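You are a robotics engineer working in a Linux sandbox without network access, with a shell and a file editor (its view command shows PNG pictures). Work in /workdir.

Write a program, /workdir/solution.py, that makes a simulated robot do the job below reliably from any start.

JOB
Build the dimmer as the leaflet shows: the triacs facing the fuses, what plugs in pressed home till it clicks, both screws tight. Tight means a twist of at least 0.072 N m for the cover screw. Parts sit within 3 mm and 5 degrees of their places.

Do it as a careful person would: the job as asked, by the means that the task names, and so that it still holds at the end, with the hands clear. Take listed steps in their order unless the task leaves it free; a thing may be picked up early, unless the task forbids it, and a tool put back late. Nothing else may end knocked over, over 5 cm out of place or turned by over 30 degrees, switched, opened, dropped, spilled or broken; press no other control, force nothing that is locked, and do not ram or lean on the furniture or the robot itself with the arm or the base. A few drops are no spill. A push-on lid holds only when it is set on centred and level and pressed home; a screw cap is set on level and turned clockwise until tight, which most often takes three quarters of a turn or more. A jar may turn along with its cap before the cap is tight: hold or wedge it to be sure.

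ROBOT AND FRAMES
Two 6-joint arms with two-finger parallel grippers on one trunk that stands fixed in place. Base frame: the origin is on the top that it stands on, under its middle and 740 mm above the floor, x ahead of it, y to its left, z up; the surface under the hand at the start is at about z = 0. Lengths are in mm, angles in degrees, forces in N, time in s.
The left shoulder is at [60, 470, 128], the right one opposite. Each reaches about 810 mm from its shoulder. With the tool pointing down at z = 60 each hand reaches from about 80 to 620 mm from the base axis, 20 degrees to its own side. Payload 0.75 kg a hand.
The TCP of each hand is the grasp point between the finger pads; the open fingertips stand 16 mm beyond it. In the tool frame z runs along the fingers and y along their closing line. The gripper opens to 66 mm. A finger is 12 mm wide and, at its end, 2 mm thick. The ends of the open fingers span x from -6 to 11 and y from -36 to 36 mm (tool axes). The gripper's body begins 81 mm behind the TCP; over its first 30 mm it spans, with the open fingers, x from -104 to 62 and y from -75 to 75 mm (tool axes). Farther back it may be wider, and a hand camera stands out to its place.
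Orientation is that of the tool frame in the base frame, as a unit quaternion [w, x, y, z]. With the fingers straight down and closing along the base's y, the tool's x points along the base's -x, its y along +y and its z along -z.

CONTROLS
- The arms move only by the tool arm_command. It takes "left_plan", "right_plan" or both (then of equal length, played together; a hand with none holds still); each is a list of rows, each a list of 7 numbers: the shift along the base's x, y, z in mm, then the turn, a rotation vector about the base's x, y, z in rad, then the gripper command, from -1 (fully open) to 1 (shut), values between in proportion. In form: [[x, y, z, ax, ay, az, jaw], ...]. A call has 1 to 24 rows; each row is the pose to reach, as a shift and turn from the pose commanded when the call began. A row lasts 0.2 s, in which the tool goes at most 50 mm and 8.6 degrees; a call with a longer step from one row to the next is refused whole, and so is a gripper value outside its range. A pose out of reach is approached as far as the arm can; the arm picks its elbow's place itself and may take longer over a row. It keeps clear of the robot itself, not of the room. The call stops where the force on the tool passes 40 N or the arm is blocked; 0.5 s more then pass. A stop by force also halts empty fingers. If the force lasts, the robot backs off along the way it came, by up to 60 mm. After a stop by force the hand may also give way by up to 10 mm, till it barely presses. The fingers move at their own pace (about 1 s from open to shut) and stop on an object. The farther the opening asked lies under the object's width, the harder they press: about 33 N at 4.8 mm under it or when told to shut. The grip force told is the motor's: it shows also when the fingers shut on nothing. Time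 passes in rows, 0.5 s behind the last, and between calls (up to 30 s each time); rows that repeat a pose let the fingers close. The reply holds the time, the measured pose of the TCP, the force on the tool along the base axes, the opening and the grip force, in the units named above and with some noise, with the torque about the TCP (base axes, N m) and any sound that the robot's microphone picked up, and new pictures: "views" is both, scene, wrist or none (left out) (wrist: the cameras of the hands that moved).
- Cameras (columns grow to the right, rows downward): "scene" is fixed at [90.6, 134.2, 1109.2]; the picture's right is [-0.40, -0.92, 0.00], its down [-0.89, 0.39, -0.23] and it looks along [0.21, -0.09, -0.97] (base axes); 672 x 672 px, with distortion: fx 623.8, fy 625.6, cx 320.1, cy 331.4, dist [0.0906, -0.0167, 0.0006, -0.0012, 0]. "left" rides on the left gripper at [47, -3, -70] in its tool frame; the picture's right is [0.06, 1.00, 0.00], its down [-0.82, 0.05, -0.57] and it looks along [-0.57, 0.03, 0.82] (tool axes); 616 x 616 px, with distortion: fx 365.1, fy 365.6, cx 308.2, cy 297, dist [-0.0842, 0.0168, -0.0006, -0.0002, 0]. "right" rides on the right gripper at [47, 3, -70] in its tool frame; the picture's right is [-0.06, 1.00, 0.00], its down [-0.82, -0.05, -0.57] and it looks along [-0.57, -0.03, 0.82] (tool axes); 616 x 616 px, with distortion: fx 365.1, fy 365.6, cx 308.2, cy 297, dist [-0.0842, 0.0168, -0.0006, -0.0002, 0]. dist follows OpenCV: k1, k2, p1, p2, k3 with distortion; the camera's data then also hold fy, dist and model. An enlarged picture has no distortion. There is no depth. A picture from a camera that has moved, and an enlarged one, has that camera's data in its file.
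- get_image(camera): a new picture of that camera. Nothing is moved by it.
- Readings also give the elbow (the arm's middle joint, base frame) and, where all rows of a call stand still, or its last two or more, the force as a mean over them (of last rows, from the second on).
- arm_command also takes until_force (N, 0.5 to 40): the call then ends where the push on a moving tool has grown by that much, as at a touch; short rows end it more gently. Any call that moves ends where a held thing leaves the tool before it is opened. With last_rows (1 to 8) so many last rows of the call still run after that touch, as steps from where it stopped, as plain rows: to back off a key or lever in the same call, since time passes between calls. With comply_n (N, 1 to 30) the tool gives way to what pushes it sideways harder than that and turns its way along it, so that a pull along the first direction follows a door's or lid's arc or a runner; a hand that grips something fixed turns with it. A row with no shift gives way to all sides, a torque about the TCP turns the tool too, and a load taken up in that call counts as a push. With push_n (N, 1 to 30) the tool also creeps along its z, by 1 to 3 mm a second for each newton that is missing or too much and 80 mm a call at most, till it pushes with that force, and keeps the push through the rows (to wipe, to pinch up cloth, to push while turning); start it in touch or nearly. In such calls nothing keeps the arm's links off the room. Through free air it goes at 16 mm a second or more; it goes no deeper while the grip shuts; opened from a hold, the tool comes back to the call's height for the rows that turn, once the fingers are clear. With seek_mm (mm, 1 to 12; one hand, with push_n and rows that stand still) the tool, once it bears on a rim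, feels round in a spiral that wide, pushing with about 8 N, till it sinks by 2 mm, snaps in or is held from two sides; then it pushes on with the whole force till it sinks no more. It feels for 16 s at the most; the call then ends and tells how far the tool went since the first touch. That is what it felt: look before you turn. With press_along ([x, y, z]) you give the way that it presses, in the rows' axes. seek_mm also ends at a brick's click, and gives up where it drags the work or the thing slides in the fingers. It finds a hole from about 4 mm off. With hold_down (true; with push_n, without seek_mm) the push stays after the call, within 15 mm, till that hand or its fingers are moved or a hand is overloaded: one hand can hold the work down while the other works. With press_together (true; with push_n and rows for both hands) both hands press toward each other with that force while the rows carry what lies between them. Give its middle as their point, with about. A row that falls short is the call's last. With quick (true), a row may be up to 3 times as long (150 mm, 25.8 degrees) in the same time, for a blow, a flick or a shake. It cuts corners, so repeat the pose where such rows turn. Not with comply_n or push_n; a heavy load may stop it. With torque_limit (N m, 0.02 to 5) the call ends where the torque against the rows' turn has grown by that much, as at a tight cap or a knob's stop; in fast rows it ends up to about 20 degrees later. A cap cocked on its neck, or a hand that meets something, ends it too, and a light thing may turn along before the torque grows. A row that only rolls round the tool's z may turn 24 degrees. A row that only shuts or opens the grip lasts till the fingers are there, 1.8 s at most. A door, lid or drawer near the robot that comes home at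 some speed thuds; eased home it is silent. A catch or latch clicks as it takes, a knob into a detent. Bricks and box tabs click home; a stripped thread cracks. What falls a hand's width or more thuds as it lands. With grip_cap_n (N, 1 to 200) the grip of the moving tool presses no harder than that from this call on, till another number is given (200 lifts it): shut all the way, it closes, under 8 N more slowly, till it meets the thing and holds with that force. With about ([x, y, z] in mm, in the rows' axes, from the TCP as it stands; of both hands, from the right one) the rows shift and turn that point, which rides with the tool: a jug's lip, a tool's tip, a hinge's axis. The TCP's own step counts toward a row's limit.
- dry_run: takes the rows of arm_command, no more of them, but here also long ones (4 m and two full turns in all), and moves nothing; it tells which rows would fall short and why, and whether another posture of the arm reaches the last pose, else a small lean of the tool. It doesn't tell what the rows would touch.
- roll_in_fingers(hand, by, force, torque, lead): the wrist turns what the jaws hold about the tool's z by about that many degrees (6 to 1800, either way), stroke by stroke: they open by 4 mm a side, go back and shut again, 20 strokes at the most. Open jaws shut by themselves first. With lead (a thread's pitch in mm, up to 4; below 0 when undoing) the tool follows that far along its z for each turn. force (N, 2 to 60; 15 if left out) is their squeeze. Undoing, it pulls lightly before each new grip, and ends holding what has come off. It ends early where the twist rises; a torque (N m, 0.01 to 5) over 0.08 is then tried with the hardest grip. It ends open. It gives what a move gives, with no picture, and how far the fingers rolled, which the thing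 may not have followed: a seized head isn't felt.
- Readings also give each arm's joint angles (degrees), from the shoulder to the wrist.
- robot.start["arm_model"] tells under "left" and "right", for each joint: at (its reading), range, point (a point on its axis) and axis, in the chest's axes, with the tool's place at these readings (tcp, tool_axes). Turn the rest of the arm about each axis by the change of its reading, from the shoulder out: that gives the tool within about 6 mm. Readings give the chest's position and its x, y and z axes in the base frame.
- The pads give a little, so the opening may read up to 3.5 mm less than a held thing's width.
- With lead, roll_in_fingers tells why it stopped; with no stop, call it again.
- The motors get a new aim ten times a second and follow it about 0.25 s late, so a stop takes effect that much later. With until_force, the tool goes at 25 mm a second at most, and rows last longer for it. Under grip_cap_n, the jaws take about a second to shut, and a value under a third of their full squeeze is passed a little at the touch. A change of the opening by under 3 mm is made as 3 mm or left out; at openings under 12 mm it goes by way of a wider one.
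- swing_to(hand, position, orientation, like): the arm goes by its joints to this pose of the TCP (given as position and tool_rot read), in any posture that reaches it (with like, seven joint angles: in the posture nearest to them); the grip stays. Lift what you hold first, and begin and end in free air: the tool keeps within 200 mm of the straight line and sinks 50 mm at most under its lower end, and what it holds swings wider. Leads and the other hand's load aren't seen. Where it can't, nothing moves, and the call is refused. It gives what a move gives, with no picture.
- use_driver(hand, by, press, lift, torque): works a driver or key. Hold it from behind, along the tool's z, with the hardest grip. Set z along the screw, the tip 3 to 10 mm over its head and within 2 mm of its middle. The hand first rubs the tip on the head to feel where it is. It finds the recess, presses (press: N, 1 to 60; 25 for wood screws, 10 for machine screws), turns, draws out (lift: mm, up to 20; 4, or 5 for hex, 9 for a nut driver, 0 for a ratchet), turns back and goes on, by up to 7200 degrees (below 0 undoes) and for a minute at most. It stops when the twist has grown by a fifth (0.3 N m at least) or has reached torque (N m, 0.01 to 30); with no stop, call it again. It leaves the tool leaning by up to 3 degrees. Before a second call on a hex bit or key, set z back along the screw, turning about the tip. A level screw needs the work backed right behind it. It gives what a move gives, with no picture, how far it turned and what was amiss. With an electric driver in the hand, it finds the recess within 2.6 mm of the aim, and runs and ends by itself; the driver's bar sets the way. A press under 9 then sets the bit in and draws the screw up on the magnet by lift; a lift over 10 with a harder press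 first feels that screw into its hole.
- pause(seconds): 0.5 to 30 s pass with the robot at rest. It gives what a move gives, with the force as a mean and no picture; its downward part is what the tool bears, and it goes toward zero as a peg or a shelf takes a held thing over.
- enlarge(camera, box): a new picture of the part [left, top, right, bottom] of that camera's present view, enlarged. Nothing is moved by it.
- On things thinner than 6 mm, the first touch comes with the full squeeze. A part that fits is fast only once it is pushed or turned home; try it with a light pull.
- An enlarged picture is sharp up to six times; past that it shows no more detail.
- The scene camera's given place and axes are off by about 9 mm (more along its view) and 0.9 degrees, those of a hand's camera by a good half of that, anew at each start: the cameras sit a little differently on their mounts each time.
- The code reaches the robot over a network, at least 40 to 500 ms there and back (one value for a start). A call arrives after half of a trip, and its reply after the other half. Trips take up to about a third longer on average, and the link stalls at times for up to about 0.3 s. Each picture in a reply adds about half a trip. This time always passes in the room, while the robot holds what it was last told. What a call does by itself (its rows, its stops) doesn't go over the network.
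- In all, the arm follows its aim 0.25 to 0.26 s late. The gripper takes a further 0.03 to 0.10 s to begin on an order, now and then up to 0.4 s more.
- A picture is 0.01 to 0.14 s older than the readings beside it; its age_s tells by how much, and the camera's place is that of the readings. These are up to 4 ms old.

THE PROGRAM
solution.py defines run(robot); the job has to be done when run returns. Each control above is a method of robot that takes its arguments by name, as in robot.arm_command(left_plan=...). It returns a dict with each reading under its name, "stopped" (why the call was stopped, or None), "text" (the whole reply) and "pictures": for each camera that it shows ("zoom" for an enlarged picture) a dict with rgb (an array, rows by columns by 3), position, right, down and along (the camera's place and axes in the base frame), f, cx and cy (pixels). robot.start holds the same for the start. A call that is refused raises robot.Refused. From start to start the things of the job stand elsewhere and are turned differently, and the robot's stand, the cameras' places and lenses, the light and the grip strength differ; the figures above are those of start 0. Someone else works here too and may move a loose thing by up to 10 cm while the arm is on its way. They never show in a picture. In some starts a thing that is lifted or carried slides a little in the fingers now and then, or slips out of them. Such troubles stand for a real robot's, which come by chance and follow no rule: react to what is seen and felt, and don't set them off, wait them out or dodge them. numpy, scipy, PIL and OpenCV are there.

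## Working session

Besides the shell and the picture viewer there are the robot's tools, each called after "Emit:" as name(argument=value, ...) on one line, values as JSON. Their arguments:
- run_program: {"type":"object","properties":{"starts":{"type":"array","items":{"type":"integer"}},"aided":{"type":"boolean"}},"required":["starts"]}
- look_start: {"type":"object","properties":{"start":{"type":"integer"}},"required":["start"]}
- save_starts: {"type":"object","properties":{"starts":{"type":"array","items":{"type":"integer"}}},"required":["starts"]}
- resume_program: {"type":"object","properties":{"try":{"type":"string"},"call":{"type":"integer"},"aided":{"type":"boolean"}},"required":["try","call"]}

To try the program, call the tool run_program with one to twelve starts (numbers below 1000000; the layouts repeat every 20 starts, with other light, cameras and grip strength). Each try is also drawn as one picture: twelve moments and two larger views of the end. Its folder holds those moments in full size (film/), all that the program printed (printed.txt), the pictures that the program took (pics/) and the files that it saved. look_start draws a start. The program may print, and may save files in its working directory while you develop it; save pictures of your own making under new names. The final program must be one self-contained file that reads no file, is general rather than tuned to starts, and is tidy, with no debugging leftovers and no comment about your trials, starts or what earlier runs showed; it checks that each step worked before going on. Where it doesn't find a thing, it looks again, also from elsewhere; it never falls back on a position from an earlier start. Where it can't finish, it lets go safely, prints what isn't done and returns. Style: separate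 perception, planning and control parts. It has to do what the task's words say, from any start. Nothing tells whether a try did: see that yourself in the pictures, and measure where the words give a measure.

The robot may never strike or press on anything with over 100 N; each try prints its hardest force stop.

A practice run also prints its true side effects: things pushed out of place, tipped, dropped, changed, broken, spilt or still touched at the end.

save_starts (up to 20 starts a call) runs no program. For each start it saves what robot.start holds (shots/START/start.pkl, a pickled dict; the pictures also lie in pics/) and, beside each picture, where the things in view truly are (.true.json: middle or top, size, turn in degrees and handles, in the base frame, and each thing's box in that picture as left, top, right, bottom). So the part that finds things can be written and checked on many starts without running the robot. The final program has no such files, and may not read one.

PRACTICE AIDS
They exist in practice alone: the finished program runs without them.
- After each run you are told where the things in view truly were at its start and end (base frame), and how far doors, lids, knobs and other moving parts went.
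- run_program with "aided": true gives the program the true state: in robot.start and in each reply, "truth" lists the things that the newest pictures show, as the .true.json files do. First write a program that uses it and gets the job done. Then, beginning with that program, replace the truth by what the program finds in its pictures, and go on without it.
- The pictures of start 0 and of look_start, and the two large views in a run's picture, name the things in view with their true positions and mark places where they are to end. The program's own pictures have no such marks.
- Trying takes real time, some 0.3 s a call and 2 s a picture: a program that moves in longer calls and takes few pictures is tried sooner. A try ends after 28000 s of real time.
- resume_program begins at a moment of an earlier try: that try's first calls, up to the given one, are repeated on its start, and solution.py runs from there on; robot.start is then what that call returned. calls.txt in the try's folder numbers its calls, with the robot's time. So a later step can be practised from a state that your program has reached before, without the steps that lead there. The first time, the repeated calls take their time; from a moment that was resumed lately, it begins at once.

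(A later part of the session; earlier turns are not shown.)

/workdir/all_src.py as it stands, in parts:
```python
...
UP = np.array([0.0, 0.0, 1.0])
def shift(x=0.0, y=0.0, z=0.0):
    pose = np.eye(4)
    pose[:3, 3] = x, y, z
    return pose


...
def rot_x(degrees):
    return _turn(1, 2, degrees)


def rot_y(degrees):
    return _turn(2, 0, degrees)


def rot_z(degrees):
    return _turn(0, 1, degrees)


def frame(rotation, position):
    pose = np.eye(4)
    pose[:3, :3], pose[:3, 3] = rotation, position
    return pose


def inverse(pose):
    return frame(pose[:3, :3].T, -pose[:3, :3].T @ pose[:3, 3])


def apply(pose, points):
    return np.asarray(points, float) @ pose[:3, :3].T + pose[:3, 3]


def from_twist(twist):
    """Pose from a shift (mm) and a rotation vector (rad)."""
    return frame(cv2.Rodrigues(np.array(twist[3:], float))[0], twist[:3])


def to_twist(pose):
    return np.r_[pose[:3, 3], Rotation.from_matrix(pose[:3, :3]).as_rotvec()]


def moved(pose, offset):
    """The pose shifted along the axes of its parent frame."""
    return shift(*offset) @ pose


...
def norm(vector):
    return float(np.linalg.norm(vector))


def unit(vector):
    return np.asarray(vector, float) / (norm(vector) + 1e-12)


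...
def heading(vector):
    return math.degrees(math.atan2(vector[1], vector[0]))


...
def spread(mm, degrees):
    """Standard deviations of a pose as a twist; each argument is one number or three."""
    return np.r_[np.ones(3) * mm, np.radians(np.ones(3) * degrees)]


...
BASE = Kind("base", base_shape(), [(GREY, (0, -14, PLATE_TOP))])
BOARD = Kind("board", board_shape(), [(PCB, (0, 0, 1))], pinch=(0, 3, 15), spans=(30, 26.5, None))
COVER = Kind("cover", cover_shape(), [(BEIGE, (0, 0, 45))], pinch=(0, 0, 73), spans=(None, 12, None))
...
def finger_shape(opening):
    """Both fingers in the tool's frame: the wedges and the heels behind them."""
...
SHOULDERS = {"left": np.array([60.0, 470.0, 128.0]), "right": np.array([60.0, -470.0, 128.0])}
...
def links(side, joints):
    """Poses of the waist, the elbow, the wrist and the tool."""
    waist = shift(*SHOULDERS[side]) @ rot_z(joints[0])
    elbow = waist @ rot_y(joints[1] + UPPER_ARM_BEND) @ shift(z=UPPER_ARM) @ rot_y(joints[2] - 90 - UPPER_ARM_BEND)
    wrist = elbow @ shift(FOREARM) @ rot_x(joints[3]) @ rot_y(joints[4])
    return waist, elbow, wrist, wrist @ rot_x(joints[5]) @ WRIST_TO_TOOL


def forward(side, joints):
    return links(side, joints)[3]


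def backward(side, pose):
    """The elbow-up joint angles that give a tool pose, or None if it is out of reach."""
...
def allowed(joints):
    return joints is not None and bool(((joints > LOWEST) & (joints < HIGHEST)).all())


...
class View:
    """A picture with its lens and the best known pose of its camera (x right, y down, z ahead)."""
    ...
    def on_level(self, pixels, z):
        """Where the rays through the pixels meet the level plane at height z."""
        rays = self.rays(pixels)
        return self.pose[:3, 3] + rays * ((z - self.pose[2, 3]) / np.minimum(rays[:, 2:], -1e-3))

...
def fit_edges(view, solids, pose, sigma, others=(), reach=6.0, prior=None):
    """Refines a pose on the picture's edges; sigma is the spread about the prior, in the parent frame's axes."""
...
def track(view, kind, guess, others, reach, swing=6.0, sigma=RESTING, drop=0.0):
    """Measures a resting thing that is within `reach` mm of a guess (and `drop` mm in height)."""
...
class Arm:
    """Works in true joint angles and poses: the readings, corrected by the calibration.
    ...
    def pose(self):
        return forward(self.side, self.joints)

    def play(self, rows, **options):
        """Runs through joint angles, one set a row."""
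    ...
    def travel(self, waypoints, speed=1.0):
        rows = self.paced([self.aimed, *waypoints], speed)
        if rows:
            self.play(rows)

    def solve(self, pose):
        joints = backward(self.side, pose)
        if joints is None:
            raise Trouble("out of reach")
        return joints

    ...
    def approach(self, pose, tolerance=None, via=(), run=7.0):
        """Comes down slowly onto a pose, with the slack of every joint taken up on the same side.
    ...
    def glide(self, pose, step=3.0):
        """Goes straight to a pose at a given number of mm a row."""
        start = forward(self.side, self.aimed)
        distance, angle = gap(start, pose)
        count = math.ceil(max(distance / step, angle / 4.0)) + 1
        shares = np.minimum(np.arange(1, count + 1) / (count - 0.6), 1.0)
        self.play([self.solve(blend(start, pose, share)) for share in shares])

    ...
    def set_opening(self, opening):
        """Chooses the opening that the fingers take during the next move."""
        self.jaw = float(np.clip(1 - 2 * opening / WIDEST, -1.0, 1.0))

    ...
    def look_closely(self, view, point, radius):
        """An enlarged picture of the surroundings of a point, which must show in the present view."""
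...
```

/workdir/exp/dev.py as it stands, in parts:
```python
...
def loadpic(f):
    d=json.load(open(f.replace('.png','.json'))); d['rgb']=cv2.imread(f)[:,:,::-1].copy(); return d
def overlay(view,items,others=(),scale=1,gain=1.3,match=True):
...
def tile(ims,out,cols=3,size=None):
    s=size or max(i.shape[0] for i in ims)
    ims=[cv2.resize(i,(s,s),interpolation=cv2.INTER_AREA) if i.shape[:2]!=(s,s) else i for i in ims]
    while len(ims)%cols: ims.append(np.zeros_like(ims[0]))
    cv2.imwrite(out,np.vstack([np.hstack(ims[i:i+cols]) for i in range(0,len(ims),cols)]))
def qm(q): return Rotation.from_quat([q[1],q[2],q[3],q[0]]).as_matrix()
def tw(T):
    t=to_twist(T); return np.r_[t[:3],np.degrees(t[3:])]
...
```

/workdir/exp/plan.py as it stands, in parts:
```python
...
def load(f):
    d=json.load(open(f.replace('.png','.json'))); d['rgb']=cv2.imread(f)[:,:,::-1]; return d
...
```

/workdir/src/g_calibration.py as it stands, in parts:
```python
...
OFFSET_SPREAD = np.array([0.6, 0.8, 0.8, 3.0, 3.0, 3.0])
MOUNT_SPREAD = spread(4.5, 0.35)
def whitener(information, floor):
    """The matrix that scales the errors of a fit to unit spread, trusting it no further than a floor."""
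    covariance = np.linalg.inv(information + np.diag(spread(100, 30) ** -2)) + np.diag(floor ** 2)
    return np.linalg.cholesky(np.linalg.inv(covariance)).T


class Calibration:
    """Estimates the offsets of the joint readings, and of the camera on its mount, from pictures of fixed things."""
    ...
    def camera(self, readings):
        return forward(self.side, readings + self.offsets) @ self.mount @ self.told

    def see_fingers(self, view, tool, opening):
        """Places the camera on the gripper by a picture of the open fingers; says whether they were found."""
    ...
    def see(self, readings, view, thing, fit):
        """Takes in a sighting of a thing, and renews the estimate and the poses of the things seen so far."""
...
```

Emit:
run_program(starts=[20,23,26], aided=true)

```text
start 20: the program ran to its end; ended at 78 s after 50 calls; force stops 0; side effects: none; picture: runs/015_start20/film.png
truly, at the start (base frame, mm): dimmer board middle [445.0, -14.0, 31.0], turned 86.0 degrees; ring choke middle [222.0, 264.0, 7.0], turned -60.0 degrees; ring choke middle [210.0, 330.0, 7.0], turned -109.0 degrees; dimmer cover middle [462.0, 466.0, 41.0], turned -88.0 degrees; cartridge fuse middle [310.0, 454.0, 11.0], turned -84.0 degrees; triac module middle [217.0, 506.0, 9.0], turned -43.0 degrees; yellow capacitor middle [203.0, 120.0, 6.0], turned 137.0 degrees; terminal block middle [150.0, 230.0, 7.0], turned 82.0 degrees; black knob middle [282.0, -33.0, 9.0], turned 52.0 degrees; cover screw middle [398.0, 347.0, 3.0], turned 127.0 degrees; cartridge fuse middle [354.0, 459.0, 11.0], turned -84.0 degrees; triac module middle [329.0, 383.0, 9.0], turned -122.0 degrees; yellow capacitor middle [495.0, 327.0, 6.0], turned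 -44.0 degrees; terminal block middle [126.0, 61.0, 7.0], turned -120.0 degrees; black knob middle [299.0, 58.0, 9.0], turned -83.0 degrees; cover screw middle [484.0, 275.0, 3.0], turned 21.0 degrees
truly, at the end (base frame, mm): dimmer board middle [445.0, -14.0, 31.0], turned 86.0 degrees; ring choke middle [222.0, 264.0, 7.0], turned -60.0 degrees; ring choke middle [210.0, 330.0, 7.0], turned -109.0 degrees; dimmer cover middle [462.0, 466.0, 41.0], turned -88.0 degrees; cartridge fuse middle [310.0, 454.0, 11.0], turned -84.0 degrees; triac module middle [217.0, 506.0, 9.0], turned -43.0 degrees; yellow capacitor middle [203.0, 120.0, 6.0], turned 137.0 degrees; terminal block middle [150.0, 230.0, 7.0], turned 82.0 degrees; black knob middle [282.0, -33.0, 9.0], turned 52.0 degrees; cover screw middle [398.0, 347.0, 3.0], turned 127.0 degrees; cartridge fuse middle [354.0, 459.0, 11.0], turned -84.0 degrees; triac module middle [329.0, 383.0, 9.0], turned -122.0 degrees; yellow capacitor middle [495.0, 327.0, 6.0], turned -44.0 degrees; terminal block middle [126.0, 61.0, 7.0], turned -120.0 degrees; black knob middle [299.0, 58.0, 9.0], turned -83.0 degrees; cover screw middle [484.0, 275.0, 3.0], turned 21.0 degrees

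start 23: the program ran to its end; ended at 85 s after 50 calls; force stops 0; side effects: none; picture: runs/015_start23/film.png
truly, at the start (base frame, mm): dimmer board middle [433.0, 9.0, 31.0], turned -180.0 degrees; ring choke middle [226.0, 225.0, 7.0], turned 87.0 degrees; ring choke middle [266.0, 361.0, 7.0], turned -111.0 degrees; dimmer cover middle [495.0, 447.0, 41.0], turned -90.0 degrees; cartridge fuse middle [285.0, 494.0, 11.0], turned -69.0 degrees; triac module middle [329.0, 433.0, 9.0], turned -58.0 degrees; yellow capacitor middle [238.0, 306.0, 6.0], turned 85.0 degrees; terminal block middle [143.0, 153.0, 7.0], turned -36.0 degrees; black knob middle [120.0, 49.0, 9.0], turned -82.0 degrees; cover screw middle [200.0, 163.0, 3.0], turned 167.0 degrees; cartridge fuse middle [326.0, 510.0, 11.0], turned -69.0 degrees; triac module middle [268.0, 425.0, 9.0], turned -147.0 degrees; yellow capacitor middle [270.0, 6.0, 6.0], turned -47.0 degrees; terminal block middle [351.0, -111.0, 7.0], turned 24.0 degrees; black knob middle [217.0, 115.0, 9.0], turned 84.0 degrees; cover screw middle [514.0, -144.0, 3.0], turned -41.0 degrees
truly, at the end (base frame, mm): dimmer board middle [433.0, 9.0, 31.0], turned -180.0 degrees; ring choke middle [226.0, 225.0, 7.0], turned 87.0 degrees; ring choke middle [266.0, 361.0, 7.0], turned -111.0 degrees; dimmer cover middle [495.0, 447.0, 41.0], turned -90.0 degrees; cartridge fuse middle [285.0, 494.0, 11.0], turned -69.0 degrees; triac module middle [329.0, 433.0, 9.0], turned -58.0 degrees; yellow capacitor middle [238.0, 306.0, 6.0], turned 85.0 degrees; terminal block middle [143.0, 153.0, 7.0], turned -36.0 degrees; black knob middle [120.0, 49.0, 9.0], turned -82.0 degrees; cover screw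 middle [200.0, 163.0, 3.0], turned 167.0 degrees; cartridge fuse middle [326.0, 510.0, 11.0], turned -69.0 degrees; triac module middle [268.0, 425.0, 9.0], turned -147.0 degrees; yellow capacitor middle [270.0, 6.0, 6.0], turned -47.0 degrees; terminal block middle [351.0, -111.0, 7.0], turned 24.0 degrees; black knob middle [217.0, 115.0, 9.0], turned 84.0 degrees; cover screw middle [514.0, -144.0, 3.0], turned -41.0 degrees

start 26: the program ran to its end; ended at 66 s after 49 calls; force stops 0; side effects: none; picture: runs/015_start26/film.png
truly, at the start (base frame, mm): dimmer board middle [476.0, -38.0, 31.0], turned -2.0 degrees; ring choke middle [216.0, 250.0, 7.0], turned 174.0 degrees; ring choke middle [195.0, 458.0, 7.0], turned 51.0 degrees; dimmer cover middle [491.0, 442.0, 41.0], turned -93.0 degrees; cartridge fuse middle [300.0, 421.0, 11.0], turned -107.0 degrees; triac module middle [330.0, 552.0, 9.0], turned -21.0 degrees; yellow capacitor middle [119.0, 135.0, 6.0], turned -152.0 degrees; terminal block middle [412.0, 62.0, 7.0], turned -120.0 degrees; black knob middle [171.0, 214.0, 9.0], turned 107.0 degrees; cover screw middle [368.0, 347.0, 3.0], turned -161.0 degrees; cartridge fuse middle [342.0, 408.0, 11.0], turned -107.0 degrees; triac module middle [281.0, 50.0, 9.0], turned -38.0 degrees; yellow capacitor middle [201.0, -137.0, 6.0], turned 145.0 degrees; terminal block middle [279.0, -57.0, 7.0], turned 47.0 degrees; black knob middle [221.0, -79.0, 9.0], turned 79.0 degrees; cover screw middle [310.0, 353.0, 3.0], turned 110.0 degrees
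truly, at the end (base frame, mm): dimmer board middle [476.0, -38.0, 31.0], turned -2.0 degrees; ring choke middle [216.0, 250.0, 7.0], turned 174.0 degrees; ring choke middle [195.0, 458.0, 7.0], turned 51.0 degrees; dimmer cover middle [491.0, 442.0, 41.0], turned -93.0 degrees; cartridge fuse middle [300.0, 421.0, 11.0], turned -107.0 degrees; triac module middle [330.0, 552.0, 9.0], turned -21.0 degrees; yellow capacitor middle [119.0, 135.0, 6.0], turned -152.0 degrees; terminal block middle [412.0, 62.0, 7.0], turned -120.0 degrees; black knob middle [171.0, 214.0, 9.0], turned 107.0 degrees; cover screw middle [368.0, 347.0, 3.0], turned -161.0 degrees; cartridge fuse middle [342.0, 408.0, 11.0], turned -107.0 degrees; triac module middle [281.0, 50.0, 9.0], turned -38.0 degrees; yellow capacitor middle [201.0, -137.0, 6.0], turned 145.0 degrees; terminal block middle [279.0, -57.0, 7.0], turned 47.0 degrees; black knob middle [221.0, -79.0, 9.0], turned 79.0 degrees; cover screw middle [310.0, 353.0, 3.0], turned 110.0 degrees
```

```bash
cd /workdir && cat > exp/t_cal.py <<'E'
from dev import *
import time
class Thing:
    def __init__(s,kind,pose): s.kind,s.pose=kind,pose
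LOOSE=spread(15,4)
ims=[]
for f in sorted(glob.glob('runs/015_*/cal.pkl')):
    st,L=pickle.load(open(f,'rb'))
    read=frame(qm(st['left_tool_rot']),st['left_position']); v=View(st['pictures']['left'])
    cal=Calibration('left',inverse(read)@v.pose); print(cal.see_fingers(v,read,66),tw(cal.mount))
    base=Thing(BASE,shift(365,200)@rot_z(-90))
    oth={t['name']:Thing(BOARD if 'board' in t['name'] else COVER,shift(*t['centre'][:2])@rot_z(t['yaw'])) for t in st['truth'] if 'dimmer' in t['name']}
    for i,(read,p,op) in enumerate(L):
        t0=time.time(); q=backward('left',read); v=View(p); v.pose=cal.camera(q); fing=[(finger_shape(op),forward('left',q+cal.offsets))]
        c=v.on_level(v.size/2*(1,.8),0)[0]; th=min([base,*oth.values()],key=lambda t:norm(t.pose[:3,3]-c))
        fit=track(v,th.kind,th.pose,fing,48 if i<3 else 12,8,LOOSE,16 if i<3 else 4)
        fit=fit_edges(v,th.kind.solids,fit.pose,LOOSE,fing,6); fit=fit_edges(v,th.kind.solids,fit.pose,LOOSE,fing,4)
        e=np.r_[fit.pose[:3,3]-th.pose[:3,3],tw(fit.pose@inverse(th.pose))[3:]]
        r=0
        if th is base and fit.quality>.5: r=cal.see(q,v,th,fit)
        print(i,th.kind.name,'q%.2f'%fit.quality,e,cal.offsets,'%.1f %.1fs'%(np.sqrt(np.mean(np.square(r))),time.time()-t0))
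        if i in(0,11): ims.append(overlay(v,[(th.kind.solids,fit.pose)]+fing))
    print(base.pose[:3,3],heading(base.pose[:,0]),tw(cal.mount))
tile(ims,'/tmp/a.png',3)
E
./py exp/t_cal.py
```

```text
True [-9.83  1.11 12.25 -0.38 -0.   -0.01]
0 base q0.55 [11.7   8.2   5.92  0.55 -2.77 -1.86] [ 0.01  0.18  0.13 -1.94  1.39 -1.06] 0.7 0.6s
1 base q0.69 [ 0.75  1.56 -1.46 -0.11 -0.21 -0.21] [-0.03  0.69 -0.48 -1.5   1.51 -1.7 ] 0.9 0.5s
2 base q0.62 [-0.7   2.31 -2.95  0.09 -0.57  0.09] [-0.03 -0.29  0.41 -1.6   1.49 -1.57] 1.1 0.5s
3 base q0.67 [ 0.88  0.62 -0.82  0.45  0.19  0.06] [-0.04 -0.37  0.42 -1.6   1.65 -1.68] 1.1 0.3s
4 base q0.62 [ 0.66 -1.19  0.31  0.5  -0.44 -0.1 ] [-0.01 -0.16  0.13 -1.65  1.82 -1.44] 1.2 0.4s
5 base q0.67 [-0.28 -1.46 -0.5   0.19 -0.12 -0.12] [ 0.01 -0.15  0.09 -1.69  1.89 -1.22] 1.3 0.4s
6 base q0.76 [ 0.02  0.02  0.33  0.35 -0.37 -0.04] [ 0.   -0.14  0.08 -1.71  1.9  -1.28] 1.3 0.4s
7 base q0.65 [ 0.14  0.6  -0.29  0.22  0.39 -0.06] [ 0.01 -0.14  0.08 -1.73  1.9  -1.15] 1.3 0.4s
8 board q0.72 [-9.09 -6.24 -1.38  0.21  0.39 -0.78] [ 0.01 -0.14  0.08 -1.73  1.9  -1.15] 0.0 0.4s
9 board q0.72 [-9.41 -6.47 -1.5  -0.1   0.68 -0.88] [ 0.01 -0.14  0.08 -1.73  1.9  -1.15] 0.0 0.4s
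10 board q0.79 [-9.34 -7.25 -2.24  0.37  0.02 -0.56] [ 0.01 -0.14  0.08 -1.73  1.9  -1.15] 0.0 0.4s
11 board q0.81 [-9.29 -6.03 -1.51  0.5   0.19 -0.69] [ 0.01 -0.14  0.08 -1.73  1.9  -1.15] 0.0 0.4s
12 cover q0.54 [-4.43 -4.46 -2.28  0.42 -0.58 -0.11] [ 0.01 -0.14  0.08 -1.73  1.9  -1.15] 0.0 0.4s
13 cover q0.76 [-6.08 -5.51 -2.75  0.07 -0.04 -0.48] [ 0.01 -0.14  0.08 -1.73  1.9  -1.15] 0.0 0.4s
14 cover q0.71 [-6.57 -4.74 -1.84  0.55  0.01 -0.05] [ 0.01 -0.14  0.08 -1.73  1.9  -1.15] 0.0 0.4s
15 cover q0.82 [-6.93 -4.83 -1.79  0.51  0.25 -0.2 ] [ 0.01 -0.14  0.08 -1.73  1.9  -1.15] 0.0 0.4s
[361.41 210.49   0.  ] -90.55410725498984 [-9.19  1.22 12.42 -0.35  0.5  -0.  ]
True [-2.98 -5.65  2.24 -0.08 -0.18 -0.6 ]
0 base q0.69 [ 4.5  19.88 -1.83  1.68  0.41 -2.09] [-0.01  0.13  0.16 -0.74 -1.7  -1.19] 0.5 0.6s
1 base q0.22 [ 27.1    9.31 -23.15   0.86  -0.2    0.15] [-0.01  0.13  0.16 -0.74 -1.7  -1.19] 0.0 0.5s
2 base q0.68 [ 0.87  2.45 -0.43 -0.36  0.03 -0.2 ] [-0.12  0.07  0.19 -0.27 -1.6  -2.53] 0.7 0.5s
3 base q0.76 [-0.06  0.85 -1.6   0.39  0.49 -0.08] [-0.11 -0.14  0.36 -0.45 -1.57 -2.37] 0.8 0.3s
4 base q0.73 [ 0.99 -1.36  0.63  0.37 -0.05 -0.1 ] [-0.08  0.2  -0.11 -0.49 -1.33 -2.13] 1.0 0.4s
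5 base q0.69 [ 0.05 -1.3  -0.09 -0.08 -0.01 -0.11] [-0.06  0.22 -0.15 -0.57 -1.26 -1.95] 1.1 0.4s
6 base q0.81 [ 0.06  0.03  0.03  0.14 -0.13  0.03] [-0.07  0.22 -0.15 -0.58 -1.25 -2.  ] 1.1 0.5s
7 base q0.73 [-0.    0.78 -0.36  0.58  0.12  0.11] [-0.06  0.2  -0.12 -0.61 -1.28 -1.86] 1.1 0.5s
8 board q0.80 [ 3.54 -2.33 -0.8   0.1   0.2  -0.05] [-0.06  0.2  -0.12 -0.61 -1.28 -1.86] 0.0 0.4s
9 board q0.86 [ 4.35 -1.91 -0.93 -0.24  0.37 -0.1 ] [-0.06  0.2  -0.12 -0.61 -1.28 -1.86] 0.0 0.4s
10 board q0.81 [ 2.94 -2.88 -0.8   0.2  -0.07 -0.1 ] [-0.06  0.2  -0.12 -0.61 -1.28 -1.86] 0.0 0.4s
11 board q0.87 [ 3.06 -2.07 -1.32  0.11  0.4  -0.12] [-0.06  0.2  -0.12 -0.61 -1.28 -1.86] 0.0 0.4s
12 cover q0.68 [ 5.43 -2.33 -3.31  0.19  0.1  -0.22] [-0.06  0.2  -0.12 -0.61 -1.28 -1.86] 0.0 0.4s
13 cover q0.77 [ 5.13 -1.65 -3.53  0.04  0.2  -0.4 ] [-0.06  0.2  -0.12 -0.61 -1.28 -1.86] 0.0 0.4s
14 cover q0.76 [ 4.81 -2.48 -2.86  0.27  0.07 -0.22] [-0.06  0.2  -0.12 -0.61 -1.28 -1.86] 0.0 0.4s
15 cover q0.85 [ 3.73 -2.19 -3.44  0.09  0.53 -0.44] [-0.06  0.2  -0.12 -0.61 -1.28 -1.86] 0.0 0.3s
[373.45 213.24   0.  ] -90.47861829517623 [-2.51 -5.58  2.46 -0.05  0.18 -0.48]
True [ 3.73 -0.31 -5.96 -0.26  0.49 -0.08]
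0 base q0.72 [14.98 19.77  3.22  2.28 -2.35 -0.24] [-0.07  0.18  0.17 -3.3   0.04  0.11] 0.5 0.4s
1 base q0.77 [-1.51  1.66 -1.05 -0.25 -0.04 -0.17] [-0.05  0.2  -0.05 -2.86  0.43  0.12] 0.7 0.4s
2 base q0.70 [-0.99  2.04  0.78  0.74 -0.67  0.27] [ 0.03  0.06  0.13 -3.39  0.17  1.21] 0.9 0.5s
3 base q0.81 [ 0.38  0.85 -0.9   0.37 -0.12 -0.04] [ 0.03 -0.1   0.24 -3.46  0.25  1.16] 0.9 0.4s
4 base q0.77 [ 0.75 -0.67  0.03  0.17 -0.1  -0.11] [ 0.05  0.04  0.03 -3.5   0.37  1.33] 0.9 0.4s
5 base q0.77 [-0.22 -0.85 -0.37 -0.06  0.03 -0.04] [ 0.06  0.04  0.01 -3.53  0.41  1.46] 1.0 0.5s
6 base q0.88 [ 0.06  0.3   0.89  0.37 -0.42 -0.05] [ 0.06  0.05  0.01 -3.54  0.42  1.41] 1.0 0.5s
7 base q0.79 [-0.29  0.2   0.29  0.64 -0.27  0.01] [ 0.06  0.02  0.05 -3.54  0.39  1.36] 1.0 0.4s
8 board q0.82 [-10.75 -10.61  -1.     0.23   0.26  -0.93] [ 0.06  0.02  0.05 -3.54  0.39  1.36] 0.0 0.4s
9 board q0.88 [-10.38 -10.88  -0.92  -0.17   0.43  -1.03] [ 0.06  0.02  0.05 -3.54  0.39  1.36] 0.0 0.4s
10 board q0.87 [-11.09 -10.32  -1.25   0.46   0.1   -1.  ] [ 0.06  0.02  0.05 -3.54  0.39  1.36] 0.0 0.4s
11 board q0.88 [-11.13  -9.8   -0.81   0.47   0.43  -0.95] [ 0.06  0.02  0.05 -3.54  0.39  1.36] 0.0 0.4s
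12 cover q0.70 [-1.84 -9.61 -3.17  0.19  0.07 -0.7 ] [ 0.06  0.02  0.05 -3.54  0.39  1.36] 0.0 0.4s
13 cover q0.78 [-1.83 -9.83 -2.74 -0.21 -0.04 -0.97] [ 0.06  0.02  0.05 -3.54  0.39  1.36] 0.0 0.3s
14 cover q0.78 [-2.17 -9.14 -3.03  0.48  0.22 -0.62] [ 0.06  0.02  0.05 -3.54  0.39  1.36] 0.0 0.3s
15 cover q0.85 [-2.99 -9.8  -2.69  0.17  0.5  -0.75] [ 0.06  0.02  0.05 -3.54  0.39  1.36] 0.0 0.3s
[363.5  206.68   0.  ] -90.909892780165 [ 4.09 -0.31 -5.79 -0.08  0.99 -0.02]
```

```bash
cd /workdir && cat > exp/t_cal2.py <<'E'
from dev import *
class Thing:
    def __init__(s,kind,pose): s.kind,s.pose=kind,pose
LOOSE=spread(15,4)
OUT=[]
for f in sorted(glob.glob('runs/015_*/cal.pkl'))+sorted(glob.glob('runs/007_*/log.pkl')):
    if 'cal' in f: st,L=pickle.load(open(f,'rb')); tr=st['truth']
    else:
        D=pickle.load(open(f,'rb')); s=int(f.split('start')[1].split('/')[0]); st=pickle.load(open(f'shots/{s}/start.pkl','rb')); tr=[]
        L=[]
        for d in D:
            r=d['reply']
            if 'left' in r['pictures']: L.append((frame(qm(r['left_tool_rot']),r['left_position']),r['pictures']['left'],r['left_opening']))
    read=frame(qm(st['left_tool_rot']),st['left_position']); v=View(st['pictures']['left'])
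    cal=Calibration('left',inverse(read)@v.pose); cal.see_fingers(v,read,66)
    base=Thing(BASE,shift(365,200)@rot_z(-90))
    oth={t['name']:Thing(BOARD if 'board' in t['name'] else COVER,shift(*t['centre'][:2])@rot_z(t['yaw'])) for t in tr if 'dimmer' in t['name']}
    for ps in range(2):
      obs=[]
      for i,(read,p,op) in enumerate(L):
        q=backward('left',read); v=View(p); v.pose=cal.camera(q); fing=[(finger_shape(op),forward('left',q+cal.offsets))]
        c=v.on_level(v.size/2*(1,.8),0)[0]; th=min([base,*oth.values()],key=lambda t:norm(t.pose[:3,3]-c))
        w=len(cal.sightings)<1
        fit=track(v,th.kind,th.pose,fing,48 if w else 16,8,LOOSE,16 if w else 4)
        fit=fit_edges(v,th.kind.solids,fit.pose,LOOSE,fing,6); fit=fit_edges(v,th.kind.solids,fit.pose,LOOSE,fing,4)
        if th is base and fit.quality>.5 and ps==0 and len(cal.sightings)<6: cal.see(q,v,th,fit)
        if fit.quality>.5: obs.append((th.kind.name,q,inverse(fit.pose)@v.pose,fit.information,fit.pose))
    OUT.append(dict(told=cal.told,fingers=cal.fingers,obs=obs,off=cal.offsets,tr=tr)); print(f,len(obs),len(L))
pickle.dump(OUT,open('/tmp/cal.pkl','wb'))
E
./py exp/t_cal2.py; cat > exp/t_cal3.py <<'E'
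from dev import *
OUT=pickle.load(open('/tmp/cal.pkl','rb'))
def torques(q):
    w,e,wr,t=links('left',q); sh=w[:3,3]
    ms=[(0.8,sh+.67*(e[:3,3]-sh),1),(0.73,apply(e,(160,0,0)),3),(0.75,apply(t,(0,0,-105)),5)]
    axes=[(sh,UP),(sh,w[:3,1]),(e[:3,3],w[:3,1]),(wr[:3,3],e[:3,0]),(wr[:3,3],wr[:3,1]),(wr[:3,3],wr[:3,0])]
    T=np.array([sum(np.cross(c-p,(0,0,-9.81e-3*m))@a for m,c,k in ms if k>=j) for j,(p,a) in enumerate(axes)])
    T[5]=np.cross(t[:3,0]*-10,(0,0,-9.81e-3*.75))@wr[:3,0]
    return T
for o in OUT:
    o['T']=[torques(q) for _,q,*_ in o['obs']]; o['W']=[whitener(I,spread(.05,.02)) for *_,I,_ in o['obs']]
    o['first']={n:frame(rot_z(heading(P[:,0]))[:3,:3],P[:3,3]*(1,1,0)) for n,_,_,_,P in o['obs']}
names=['base','board','cover']
def run(use):
    G=dict(flex=6,lash=6,z=3,gain=6,size=3,foc=1)
    def errs(x,full=False):
        g={};i=0
        for k,n in G.items():
            g[k]=x[i:i+n] if k in use else np.zeros(n); i+=n*(k in use)
        R=[x[:i]*.02]; E=[]
        for o in OUT:
            y=x[i:i+21]; i+=21; off=y[:6]*OFFSET_SPREAD; M=from_twist(y[6:12]*MOUNT_SPREAD)@o['told']; R+=[y[:12],y[12:]*.05]
            P={n:moved(o['first'][n]@rot_z(y[14+3*k]),(y[12+3*k],y[13+3*k],g['z'][k])) for k,n in enumerate(names) if n in o['first']}
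            R.append(o['fingers'][1]@to_twist(M@o['fingers'][0]))
            for (n,q,cam,_,_),T,W in zip(o['obs'],o['T'],o['W']):
                qq=q+off+g['flex']*T+g['lash']*np.tanh(T/.02)*(0,0,0,1,1,1)+g['gain']*(q-(0,0,100,0,70,0))/100
                c=cam.copy(); c[:3,3]*=1+g['size'][names.index(n)]/100
                e=to_twist(c@inverse(forward('left',qq)@M)@P[n]); R.append(W@e); E.append(e)
        return (g,np.array(E)) if full else np.concatenate(R)
    n=sum(G[k] for k in use)+21*len(OUT); x=np.zeros(n)
    for it in range(3):
        r=errs(x); J=np.array([(errs(x+d)-r)/1e-3 for d in np.eye(n)*1e-3]).T; w=1/(1+(r/4)**2) if it else np.ones(len(r))
        x-=np.linalg.solve(J.T@(J*w[:,None]),J.T@(w*r))
    g,E=errs(x,True); print(use,'rms %.2f'%np.sqrt(np.mean(errs(x)**2)),E[:,:3].std(0),np.degrees(E[:,3:].std(0)),{k:g[k] for k in use})
    y=x[-21*len(OUT):].reshape(-1,21); print('  mount rot',np.degrees(y[:,9:12]*MOUNT_SPREAD[3:]).mean(0),'off sd',np.sqrt(((y[:,:6]*OFFSET_SPREAD)**2).mean(0)))
    return E
for use in eval(sys.argv[1]): run(use)
E
./py exp/t_cal3.py "[[],['z'],['z','flex'],['z','flex','lash'],['z','flex','lash','gain'],['z','flex','lash','size']]"
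```

```text
runs/015_start20/cal.pkl 16 16
runs/015_start23/cal.pkl 16 16
runs/015_start26/cal.pkl 16 16
runs/007_start0/log.pkl 24 24
runs/007_start2/log.pkl 24 24
runs/007_start9/log.pkl 24 24
[] rms 1.93 [0.36 0.74 0.78] [0.28 0.22 0.12] {}
  mount rot [ 0.04  0.19 -0.16] off sd [0.01 0.21 0.22 3.05 1.59 1.26]
['z'] rms 1.53 [0.31 0.33 0.48] [0.28 0.23 0.13] {'z': array([ 0.28, -0.41, -2.59])}
  mount rot [ 0.02  0.23 -0.16] off sd [0.01 0.2  0.14 3.04 1.55 1.28]
['z', 'flex'] rms 1.50 [0.3  0.35 0.45] [0.27 0.23 0.13] {'z': array([ 0.95,  0.37, -1.67]), 'flex': array([ 0.  ,  0.01,  0.03, -0.16, -0.15, -1.11])}
  mount rot [ 0.02  0.21 -0.15] off sd [0.01 0.21 0.13 3.04 1.54 1.28]
['z', 'flex', 'lash'] rms 1.48 [0.29 0.35 0.45] [0.27 0.23 0.13] {'z': array([ 1.  ,  0.52, -1.54]), 'flex': array([ 0.  ,  0.01,  0.01, -0.27, -0.14, -1.12]), 'lash': array([ 0.  ,  0.  ,  0.  ,  0.02, -0.  , -0.01])}
  mount rot [ 0.02  0.22 -0.15] off sd [0.01 0.21 0.14 3.04 1.55 1.28]
['z', 'flex', 'lash', 'gain'] rms 1.44 [0.3  0.33 0.43] [0.27 0.23 0.13] {'z': array([ 0.5 , -0.09, -1.66]), 'flex': array([ 0.  ,  0.19, -0.  , -0.37, -0.26,  0.55]), 'lash': array([ 0.  ,  0.  ,  0.  ,  0.02,  0.  , -0.08]), 'gain': array([-0.23, -1.91,  0.12, -0.01, -0.01, -0.01])}
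  mount rot [ 0.01  0.24 -0.16] off sd [0.01 0.67 0.2  3.05 1.54 1.29]
['z', 'flex', 'lash', 'size'] rms 1.45 [0.29 0.36 0.46] [0.27 0.23 0.13] {'z': array([ 1.37,  1.18, -0.69]), 'flex': array([ 0.  ,  0.02, -0.02, -0.3 , -0.19, -0.62]), 'lash': array([0.  , 0.  , 0.  , 0.02, 0.  , 0.01]), 'size': array([-0.1 , -0.59, -0.3 ])}
  mount rot [ 0.02  0.23 -0.15] off sd [0.01 0.24 0.19 3.04 1.56 1.28]
```

```bash
cd /workdir && cat > exp/e12.py <<'E'
class Thing:
    def __init__(s,kind,pose): s.kind,s.pose=kind,pose
def looking(told,point,distance,rotation):
    ray=rotation[:3,:3]@told[:3,:3]@unit((0,-0.25,1))
    return frame(rotation[:3,:3],point-distance*ray-rotation[:3,:3]@told[:3,3])
def run(robot):
    import pickle
    np.set_printoptions(precision=2,suppress=True,linewidth=170)
    log=open('log.txt','w'); P=lambda *a:print(*a,file=log,flush=True)
    a=Arm(robot,'left'); v=View(robot.start['pictures']['left'])
    cal=Calibration('left',inverse(a.read)@v.pose); P(cal.see_fingers(v,a.read,a.opening),to_twist(cal.mount))
    base=Thing(BASE,shift(365,205)@rot_z(-90)); LOOSE=spread(15,4)
    def look(point,dist,roll,lr,lt):
        az=heading(point[:2]-SHOULDERS['left'][:2])
        T=looking(cal.told,point,dist,rot_z(az)@rot_x(lt)@rot_y(-lr)@rot_z(roll)@rot_y(180))
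        q=backward('left',T)
        if not allowed(q): P('no',roll,lr,lt); return None
        a.mount=cal.mount; a.offsets=cal.offsets
        a.travel([q]); a.play([a.aimed]); return a.look()
    for i,args in enumerate([(270,0,15,0),(260,70,30,0),(260,130,0,0),(240,60,0,-30),(240,0,-15,0),(240,-70,10,25),(250,-130,20,0),(230,0,45,0)]):
        v=look(np.array([380,200,10.]),*args); fing=[(finger_shape(a.opening),a.pose)]
        fit=track(v,BASE,base.pose,fing,48 if i<1 else 16,8,LOOSE,16 if i<1 else 4)
        fit=fit_edges(v,BASE.solids,fit.pose,LOOSE,fing,6); fit=fit_edges(v,BASE.solids,fit.pose,LOOSE,fing,4)
        if fit.quality>.5: cal.see(backward('left',a.read),v,base,fit)
        P(fit.quality,cal.offsets)
    Z=[]
    for name,p in [('screw',(398,347,3)),('triac',(329,383,9)),('fuse',(332,456,8)),('choke',(222,264,6)),('relay',(144,335,10)),('terminal',(150,230,7)),('cap',(203,120,6)),('knob',(299,58,9))]:
        p=np.array(p,float)
        for args in[(175,0,20,0),(175,-70,0,25),(175,-150,20,0),(175,70,0,-25),(175,0,-10,0)]:
            if name in('screw','triac','fuse'): args=(230,)+args[1:]
            try: v=look(p,*args)
            except Trouble as e: P(e); continue
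            if v is None: continue
            z=a.look_closely(v,p,55 if name=='fuse' else 20 if name=='screw' else 35); Z.append((name,z.rgb,z.focal,z.centre,z.pose,a.pose))
    pickle.dump(Z,open('zoom.pkl','wb'))
    a.set_opening(0); TT=[]
    for x,y in[(130,290),(250,180),(240,430),(200,10),(330,-20),(150,-80),(560,200),(560,150)]:
        for lean in (0,):
            az=heading(np.array([x,y])-SHOULDERS['left'][:2]); T=shift(x,y,16)@rot_z(az)@rot_y(180)
            try:
                q=a.aimed; up=backward('left',moved(a.pose,(0,0,max(0,110-a.pose[2,3])))); a.travel([up,a.solve(moved(T,(0,0,95)))])
                a.approach(moved(T,(0,0,6)),1.0); r=[]
                for k in range(7):
                    a.glide(moved(T,(0,0,4-2*k)),1.0); r.append((a.pose[2,3],a.force[2],backward('left',a.read)))
                P(x,y,np.array([u[:2] for u in r]).T); TT.append(r); a.glide(moved(T,(0,0,30)),15)
            except Trouble as e: P(e)
    pickle.dump((TT,cal.offsets,cal.told,cal.fingers,[s[2:] for s in cal.sightings],base.pose),open('touch.pkl','wb'))
E
./build exp/e12.py; cat > /tmp/t.py <<'E'
from dev import *
v=View(loadpic('start0/pics/000_scene.png')); print(v.on_level([(206,511),(205,511)],20), v.on_level([(155,463)],10), v.on_level([(191,468)],13))
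E
./py /tmp/t.py
```

```text
[[119.92 327.29  20.  ]
 [120.59 328.8   20.  ]] [[228.31 380.57  10.  ]] [[195.48 327.26  13.  ]]
```

```bash
cd /workdir && sed -i "s/(144,335,10)/(134,330,10)/; s/,(560,200),(560,150)\]/]/; s/(130,290),(250,180)/(130,275),(240,180)/" exp/e12.py && ./build exp/e12.py
```

```text
(no output)
```

Emit:
run_program(starts=[20])

```text
start 20: the program crashed; ended at 33 s after 21 calls; force stops 0; side effects: none; picture: runs/016_start20/film.png
truly, at the start (base frame, mm): dimmer board middle [445.0, -14.0, 31.0], turned 86.0 degrees; ring choke middle [222.0, 264.0, 7.0], turned -60.0 degrees; ring choke middle [210.0, 330.0, 7.0], turned -109.0 degrees; dimmer cover middle [462.0, 466.0, 41.0], turned -88.0 degrees; cartridge fuse middle [310.0, 454.0, 11.0], turned -84.0 degrees; triac module middle [217.0, 506.0, 9.0], turned -43.0 degrees; yellow capacitor middle [203.0, 120.0, 6.0], turned 137.0 degrees; terminal block middle [150.0, 230.0, 7.0], turned 82.0 degrees; black knob middle [282.0, -33.0, 9.0], turned 52.0 degrees; cover screw middle [398.0, 347.0, 3.0], turned 127.0 degrees; cartridge fuse middle [354.0, 459.0, 11.0], turned -84.0 degrees; triac module middle [329.0, 383.0, 9.0], turned -122.0 degrees; yellow capacitor middle [495.0, 327.0, 6.0], turned -44.0 degrees; terminal block middle [126.0, 61.0, 7.0], turned -120.0 degrees; black knob middle [299.0, 58.0, 9.0], turned -83.0 degrees; cover screw middle [484.0, 275.0, 3.0], turned 21.0 degrees
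truly, at the end (base frame, mm): dimmer board middle [445.0, -14.0, 31.0], turned 86.0 degrees; ring choke middle [222.0, 264.0, 7.0], turned -60.0 degrees; ring choke middle [210.0, 330.0, 7.0], turned -109.0 degrees; dimmer cover middle [462.0, 466.0, 41.0], turned -88.0 degrees; cartridge fuse middle [310.0, 454.0, 11.0], turned -84.0 degrees; triac module middle [217.0, 506.0, 9.0], turned -43.0 degrees; yellow capacitor middle [203.0, 120.0, 6.0], turned 137.0 degrees; terminal block middle [150.0, 230.0, 7.0], turned 82.0 degrees; black knob middle [282.0, -33.0, 9.0], turned 52.0 degrees; cover screw middle [398.0, 347.0, 3.0], turned 127.0 degrees; cartridge fuse middle [354.0, 459.0, 11.0], turned -84.0 degrees; triac module middle [329.0, 383.0, 9.0], turned -122.0 degrees; yellow capacitor middle [495.0, 327.0, 6.0], turned -44.0 degrees; terminal block middle [126.0, 61.0, 7.0], turned -120.0 degrees; black knob middle [299.0, 58.0, 9.0], turned -83.0 degrees; cover screw middle [484.0, 275.0, 3.0], turned 21.0 degrees
Traceback (most recent call last):
  File "solution.py", line 1016, in run
    fit=track(v,BASE,base.pose,fing,48 if i<1 else 16,8,LOOSE,16 if i<1 else 4)
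  File "solution.py", line 754, in track
    view = view.around(guess[:3, 3], kind.radius + reach)
           ^^^^^^^^^^^
AttributeError: 'NoneType' object has no attribute 'around'
```

```bash
cd /workdir && cat runs/016_start20/log.txt; python3 - <<'E'
s=open('/workdir/exp/e12.py').read()
s=s.replace("fing=[(finger_shape(a.opening),a.pose)]\n","fing=[(finger_shape(a.opening),a.pose)]\n        if v is None: continue\n")
open('/workdir/exp/e12.py','w').write(s)
E
./build exp/e12.py
```

```text
True [-9.83  1.11 12.25 -0.01 -0.   -0.  ]
0.5879828326180258 [ 0.02  0.07  0.03 -1.83  1.83 -1.13]
0.6542443064182195 [-0.05  0.61 -0.57 -1.33  1.89 -2.15]
0.6212424849699398 [-0.01  0.    0.03 -1.51  1.66 -1.63]
0.6854663774403471 [ 0.   -0.13  0.1  -1.64  1.81 -1.48]
0.6792452830188679 [ 0.01 -0.03 -0.03 -1.65  1.89 -1.38]
0.670020120724346 [ 0.04 -0.07 -0.01 -1.69  1.95 -1.13]
0.7064017660044151 [ 0.02 -0.02 -0.08 -1.73  1.99 -1.28]
no 0 45 0
```

Emit:
run_program(starts=[20])

```text
start 20: the program ran to its end; ended at 369 s after 252 calls; force stops 2, the hardest at 45 N; side effects: none; picture: runs/017_start20/film.png
truly, at the start (base frame, mm): dimmer board middle [445.0, -14.0, 31.0], turned 86.0 degrees; ring choke middle [222.0, 264.0, 7.0], turned -60.0 degrees; ring choke middle [210.0, 330.0, 7.0], turned -109.0 degrees; dimmer cover middle [462.0, 466.0, 41.0], turned -88.0 degrees; cartridge fuse middle [310.0, 454.0, 11.0], turned -84.0 degrees; triac module middle [217.0, 506.0, 9.0], turned -43.0 degrees; yellow capacitor middle [203.0, 120.0, 6.0], turned 137.0 degrees; terminal block middle [150.0, 230.0, 7.0], turned 82.0 degrees; black knob middle [282.0, -33.0, 9.0], turned 52.0 degrees; cover screw middle [398.0, 347.0, 3.0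], turned 127.0 degrees; cartridge fuse middle [354.0, 459.0, 11.0], turned -84.0 degrees; triac module middle [329.0, 383.0, 9.0], turned -122.0 degrees; yellow capacitor middle [495.0, 327.0, 6.0], turned -44.0 degrees; terminal block middle [126.0, 61.0, 7.0], turned -120.0 degrees; black knob middle [299.0, 58.0, 9.0], turned -83.0 degrees; cover screw middle [484.0, 275.0, 3.0], turned 21.0 degrees
truly, at the end (base frame, mm): dimmer board middle [445.0, -14.0, 31.0], turned 86.0 degrees; ring choke middle [222.0, 264.0, 7.0], turned -60.0 degrees; ring choke middle [210.0, 330.0, 7.0], turned -109.0 degrees; dimmer cover middle [462.0, 466.0, 41.0], turned -88.0 degrees; cartridge fuse middle [310.0, 454.0, 11.0], turned -84.0 degrees; triac module middle [217.0, 506.0, 9.0], turned -43.0 degrees; yellow capacitor middle [203.0, 120.0, 6.0], turned 137.0 degrees; black knob middle [282.0, -33.0, 9.0], turned 52.0 degrees; cover screw middle [398.0, 347.0, 3.0], turned 127.0 degrees; cartridge fuse middle [354.0, 459.0, 11.0], turned -84.0 degrees; triac module middle [329.0, 383.0, 9.0], turned -122.0 degrees; yellow capacitor middle [495.0, 327.0, 6.0], turned -44.0 degrees; terminal block middle [126.0, 61.0, 7.0], turned -120.0 degrees; black knob middle [299.0, 58.0, 9.0], turned -83.0 degrees; cover screw middle [484.0, 275.0, 3.0], turned 21.0 degrees; black plug middle [280.0, -151.0, 6.0], turned -90.0 degrees
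```

```bash
cd /workdir && tail -n +9 runs/017_start20/log.txt; cat > /tmp/t.py <<'E'
from dev import *
Z=pickle.load(open('runs/017_start20/zoom.pkl','rb')); print([z[0] for z in Z])
tile([np.clip(z[1][:,:,::-1]*1.25,0,255).astype(np.uint8) for z in Z],'/tmp/a.png',7,280)
E
./py /tmp/t.py
```

```text
no 0 45 0
stopped in row 2 (left hand): the force on the tool passed its limit at 45 N (the readings are from after the stop); the commanded pose is now the measured one
240 180 [[20.54 18.94 16.56 16.04 16.04 16.03 16.03]
 [ 3.5   3.    2.5   9.7  18.   23.   28.1 ]]
stopped in row 4 (left hand): the force on the tool passed its limit at 45 N (the readings are from after the stop); the commanded pose is now the measured one
200 10 [[20.32 18.34 16.34 16.34 16.32 16.31 16.31]
 [ 2.3   2.2   6.5  10.1  13.7  16.9  19.5 ]]
330 -20 [[19.64 19.62 17.27 16.77 16.18 16.18 16.08]
 [-0.4   1.8   0.4   0.7   5.8   5.6  12.2 ]]
150 -80 [[20.41 19.79 17.41 16.5  16.5  16.5  16.48]
 [ 2.3   3.    2.1   5.7   9.5  11.6  15.4 ]]
['screw', 'screw', 'screw', 'screw', 'screw', 'triac', 'triac', 'triac', 'triac', 'triac', 'fuse', 'fuse', 'fuse', 'fuse', 'fuse', 'choke', 'choke', 'choke', 'choke', 'choke', 'relay', 'relay', 'relay', 'relay', 'relay', 'terminal', 'terminal', 'terminal', 'terminal', 'terminal', 'cap', 'cap', 'cap', 'cap', 'cap', 'knob', 'knob', 'knob', 'knob', 'knob']
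```

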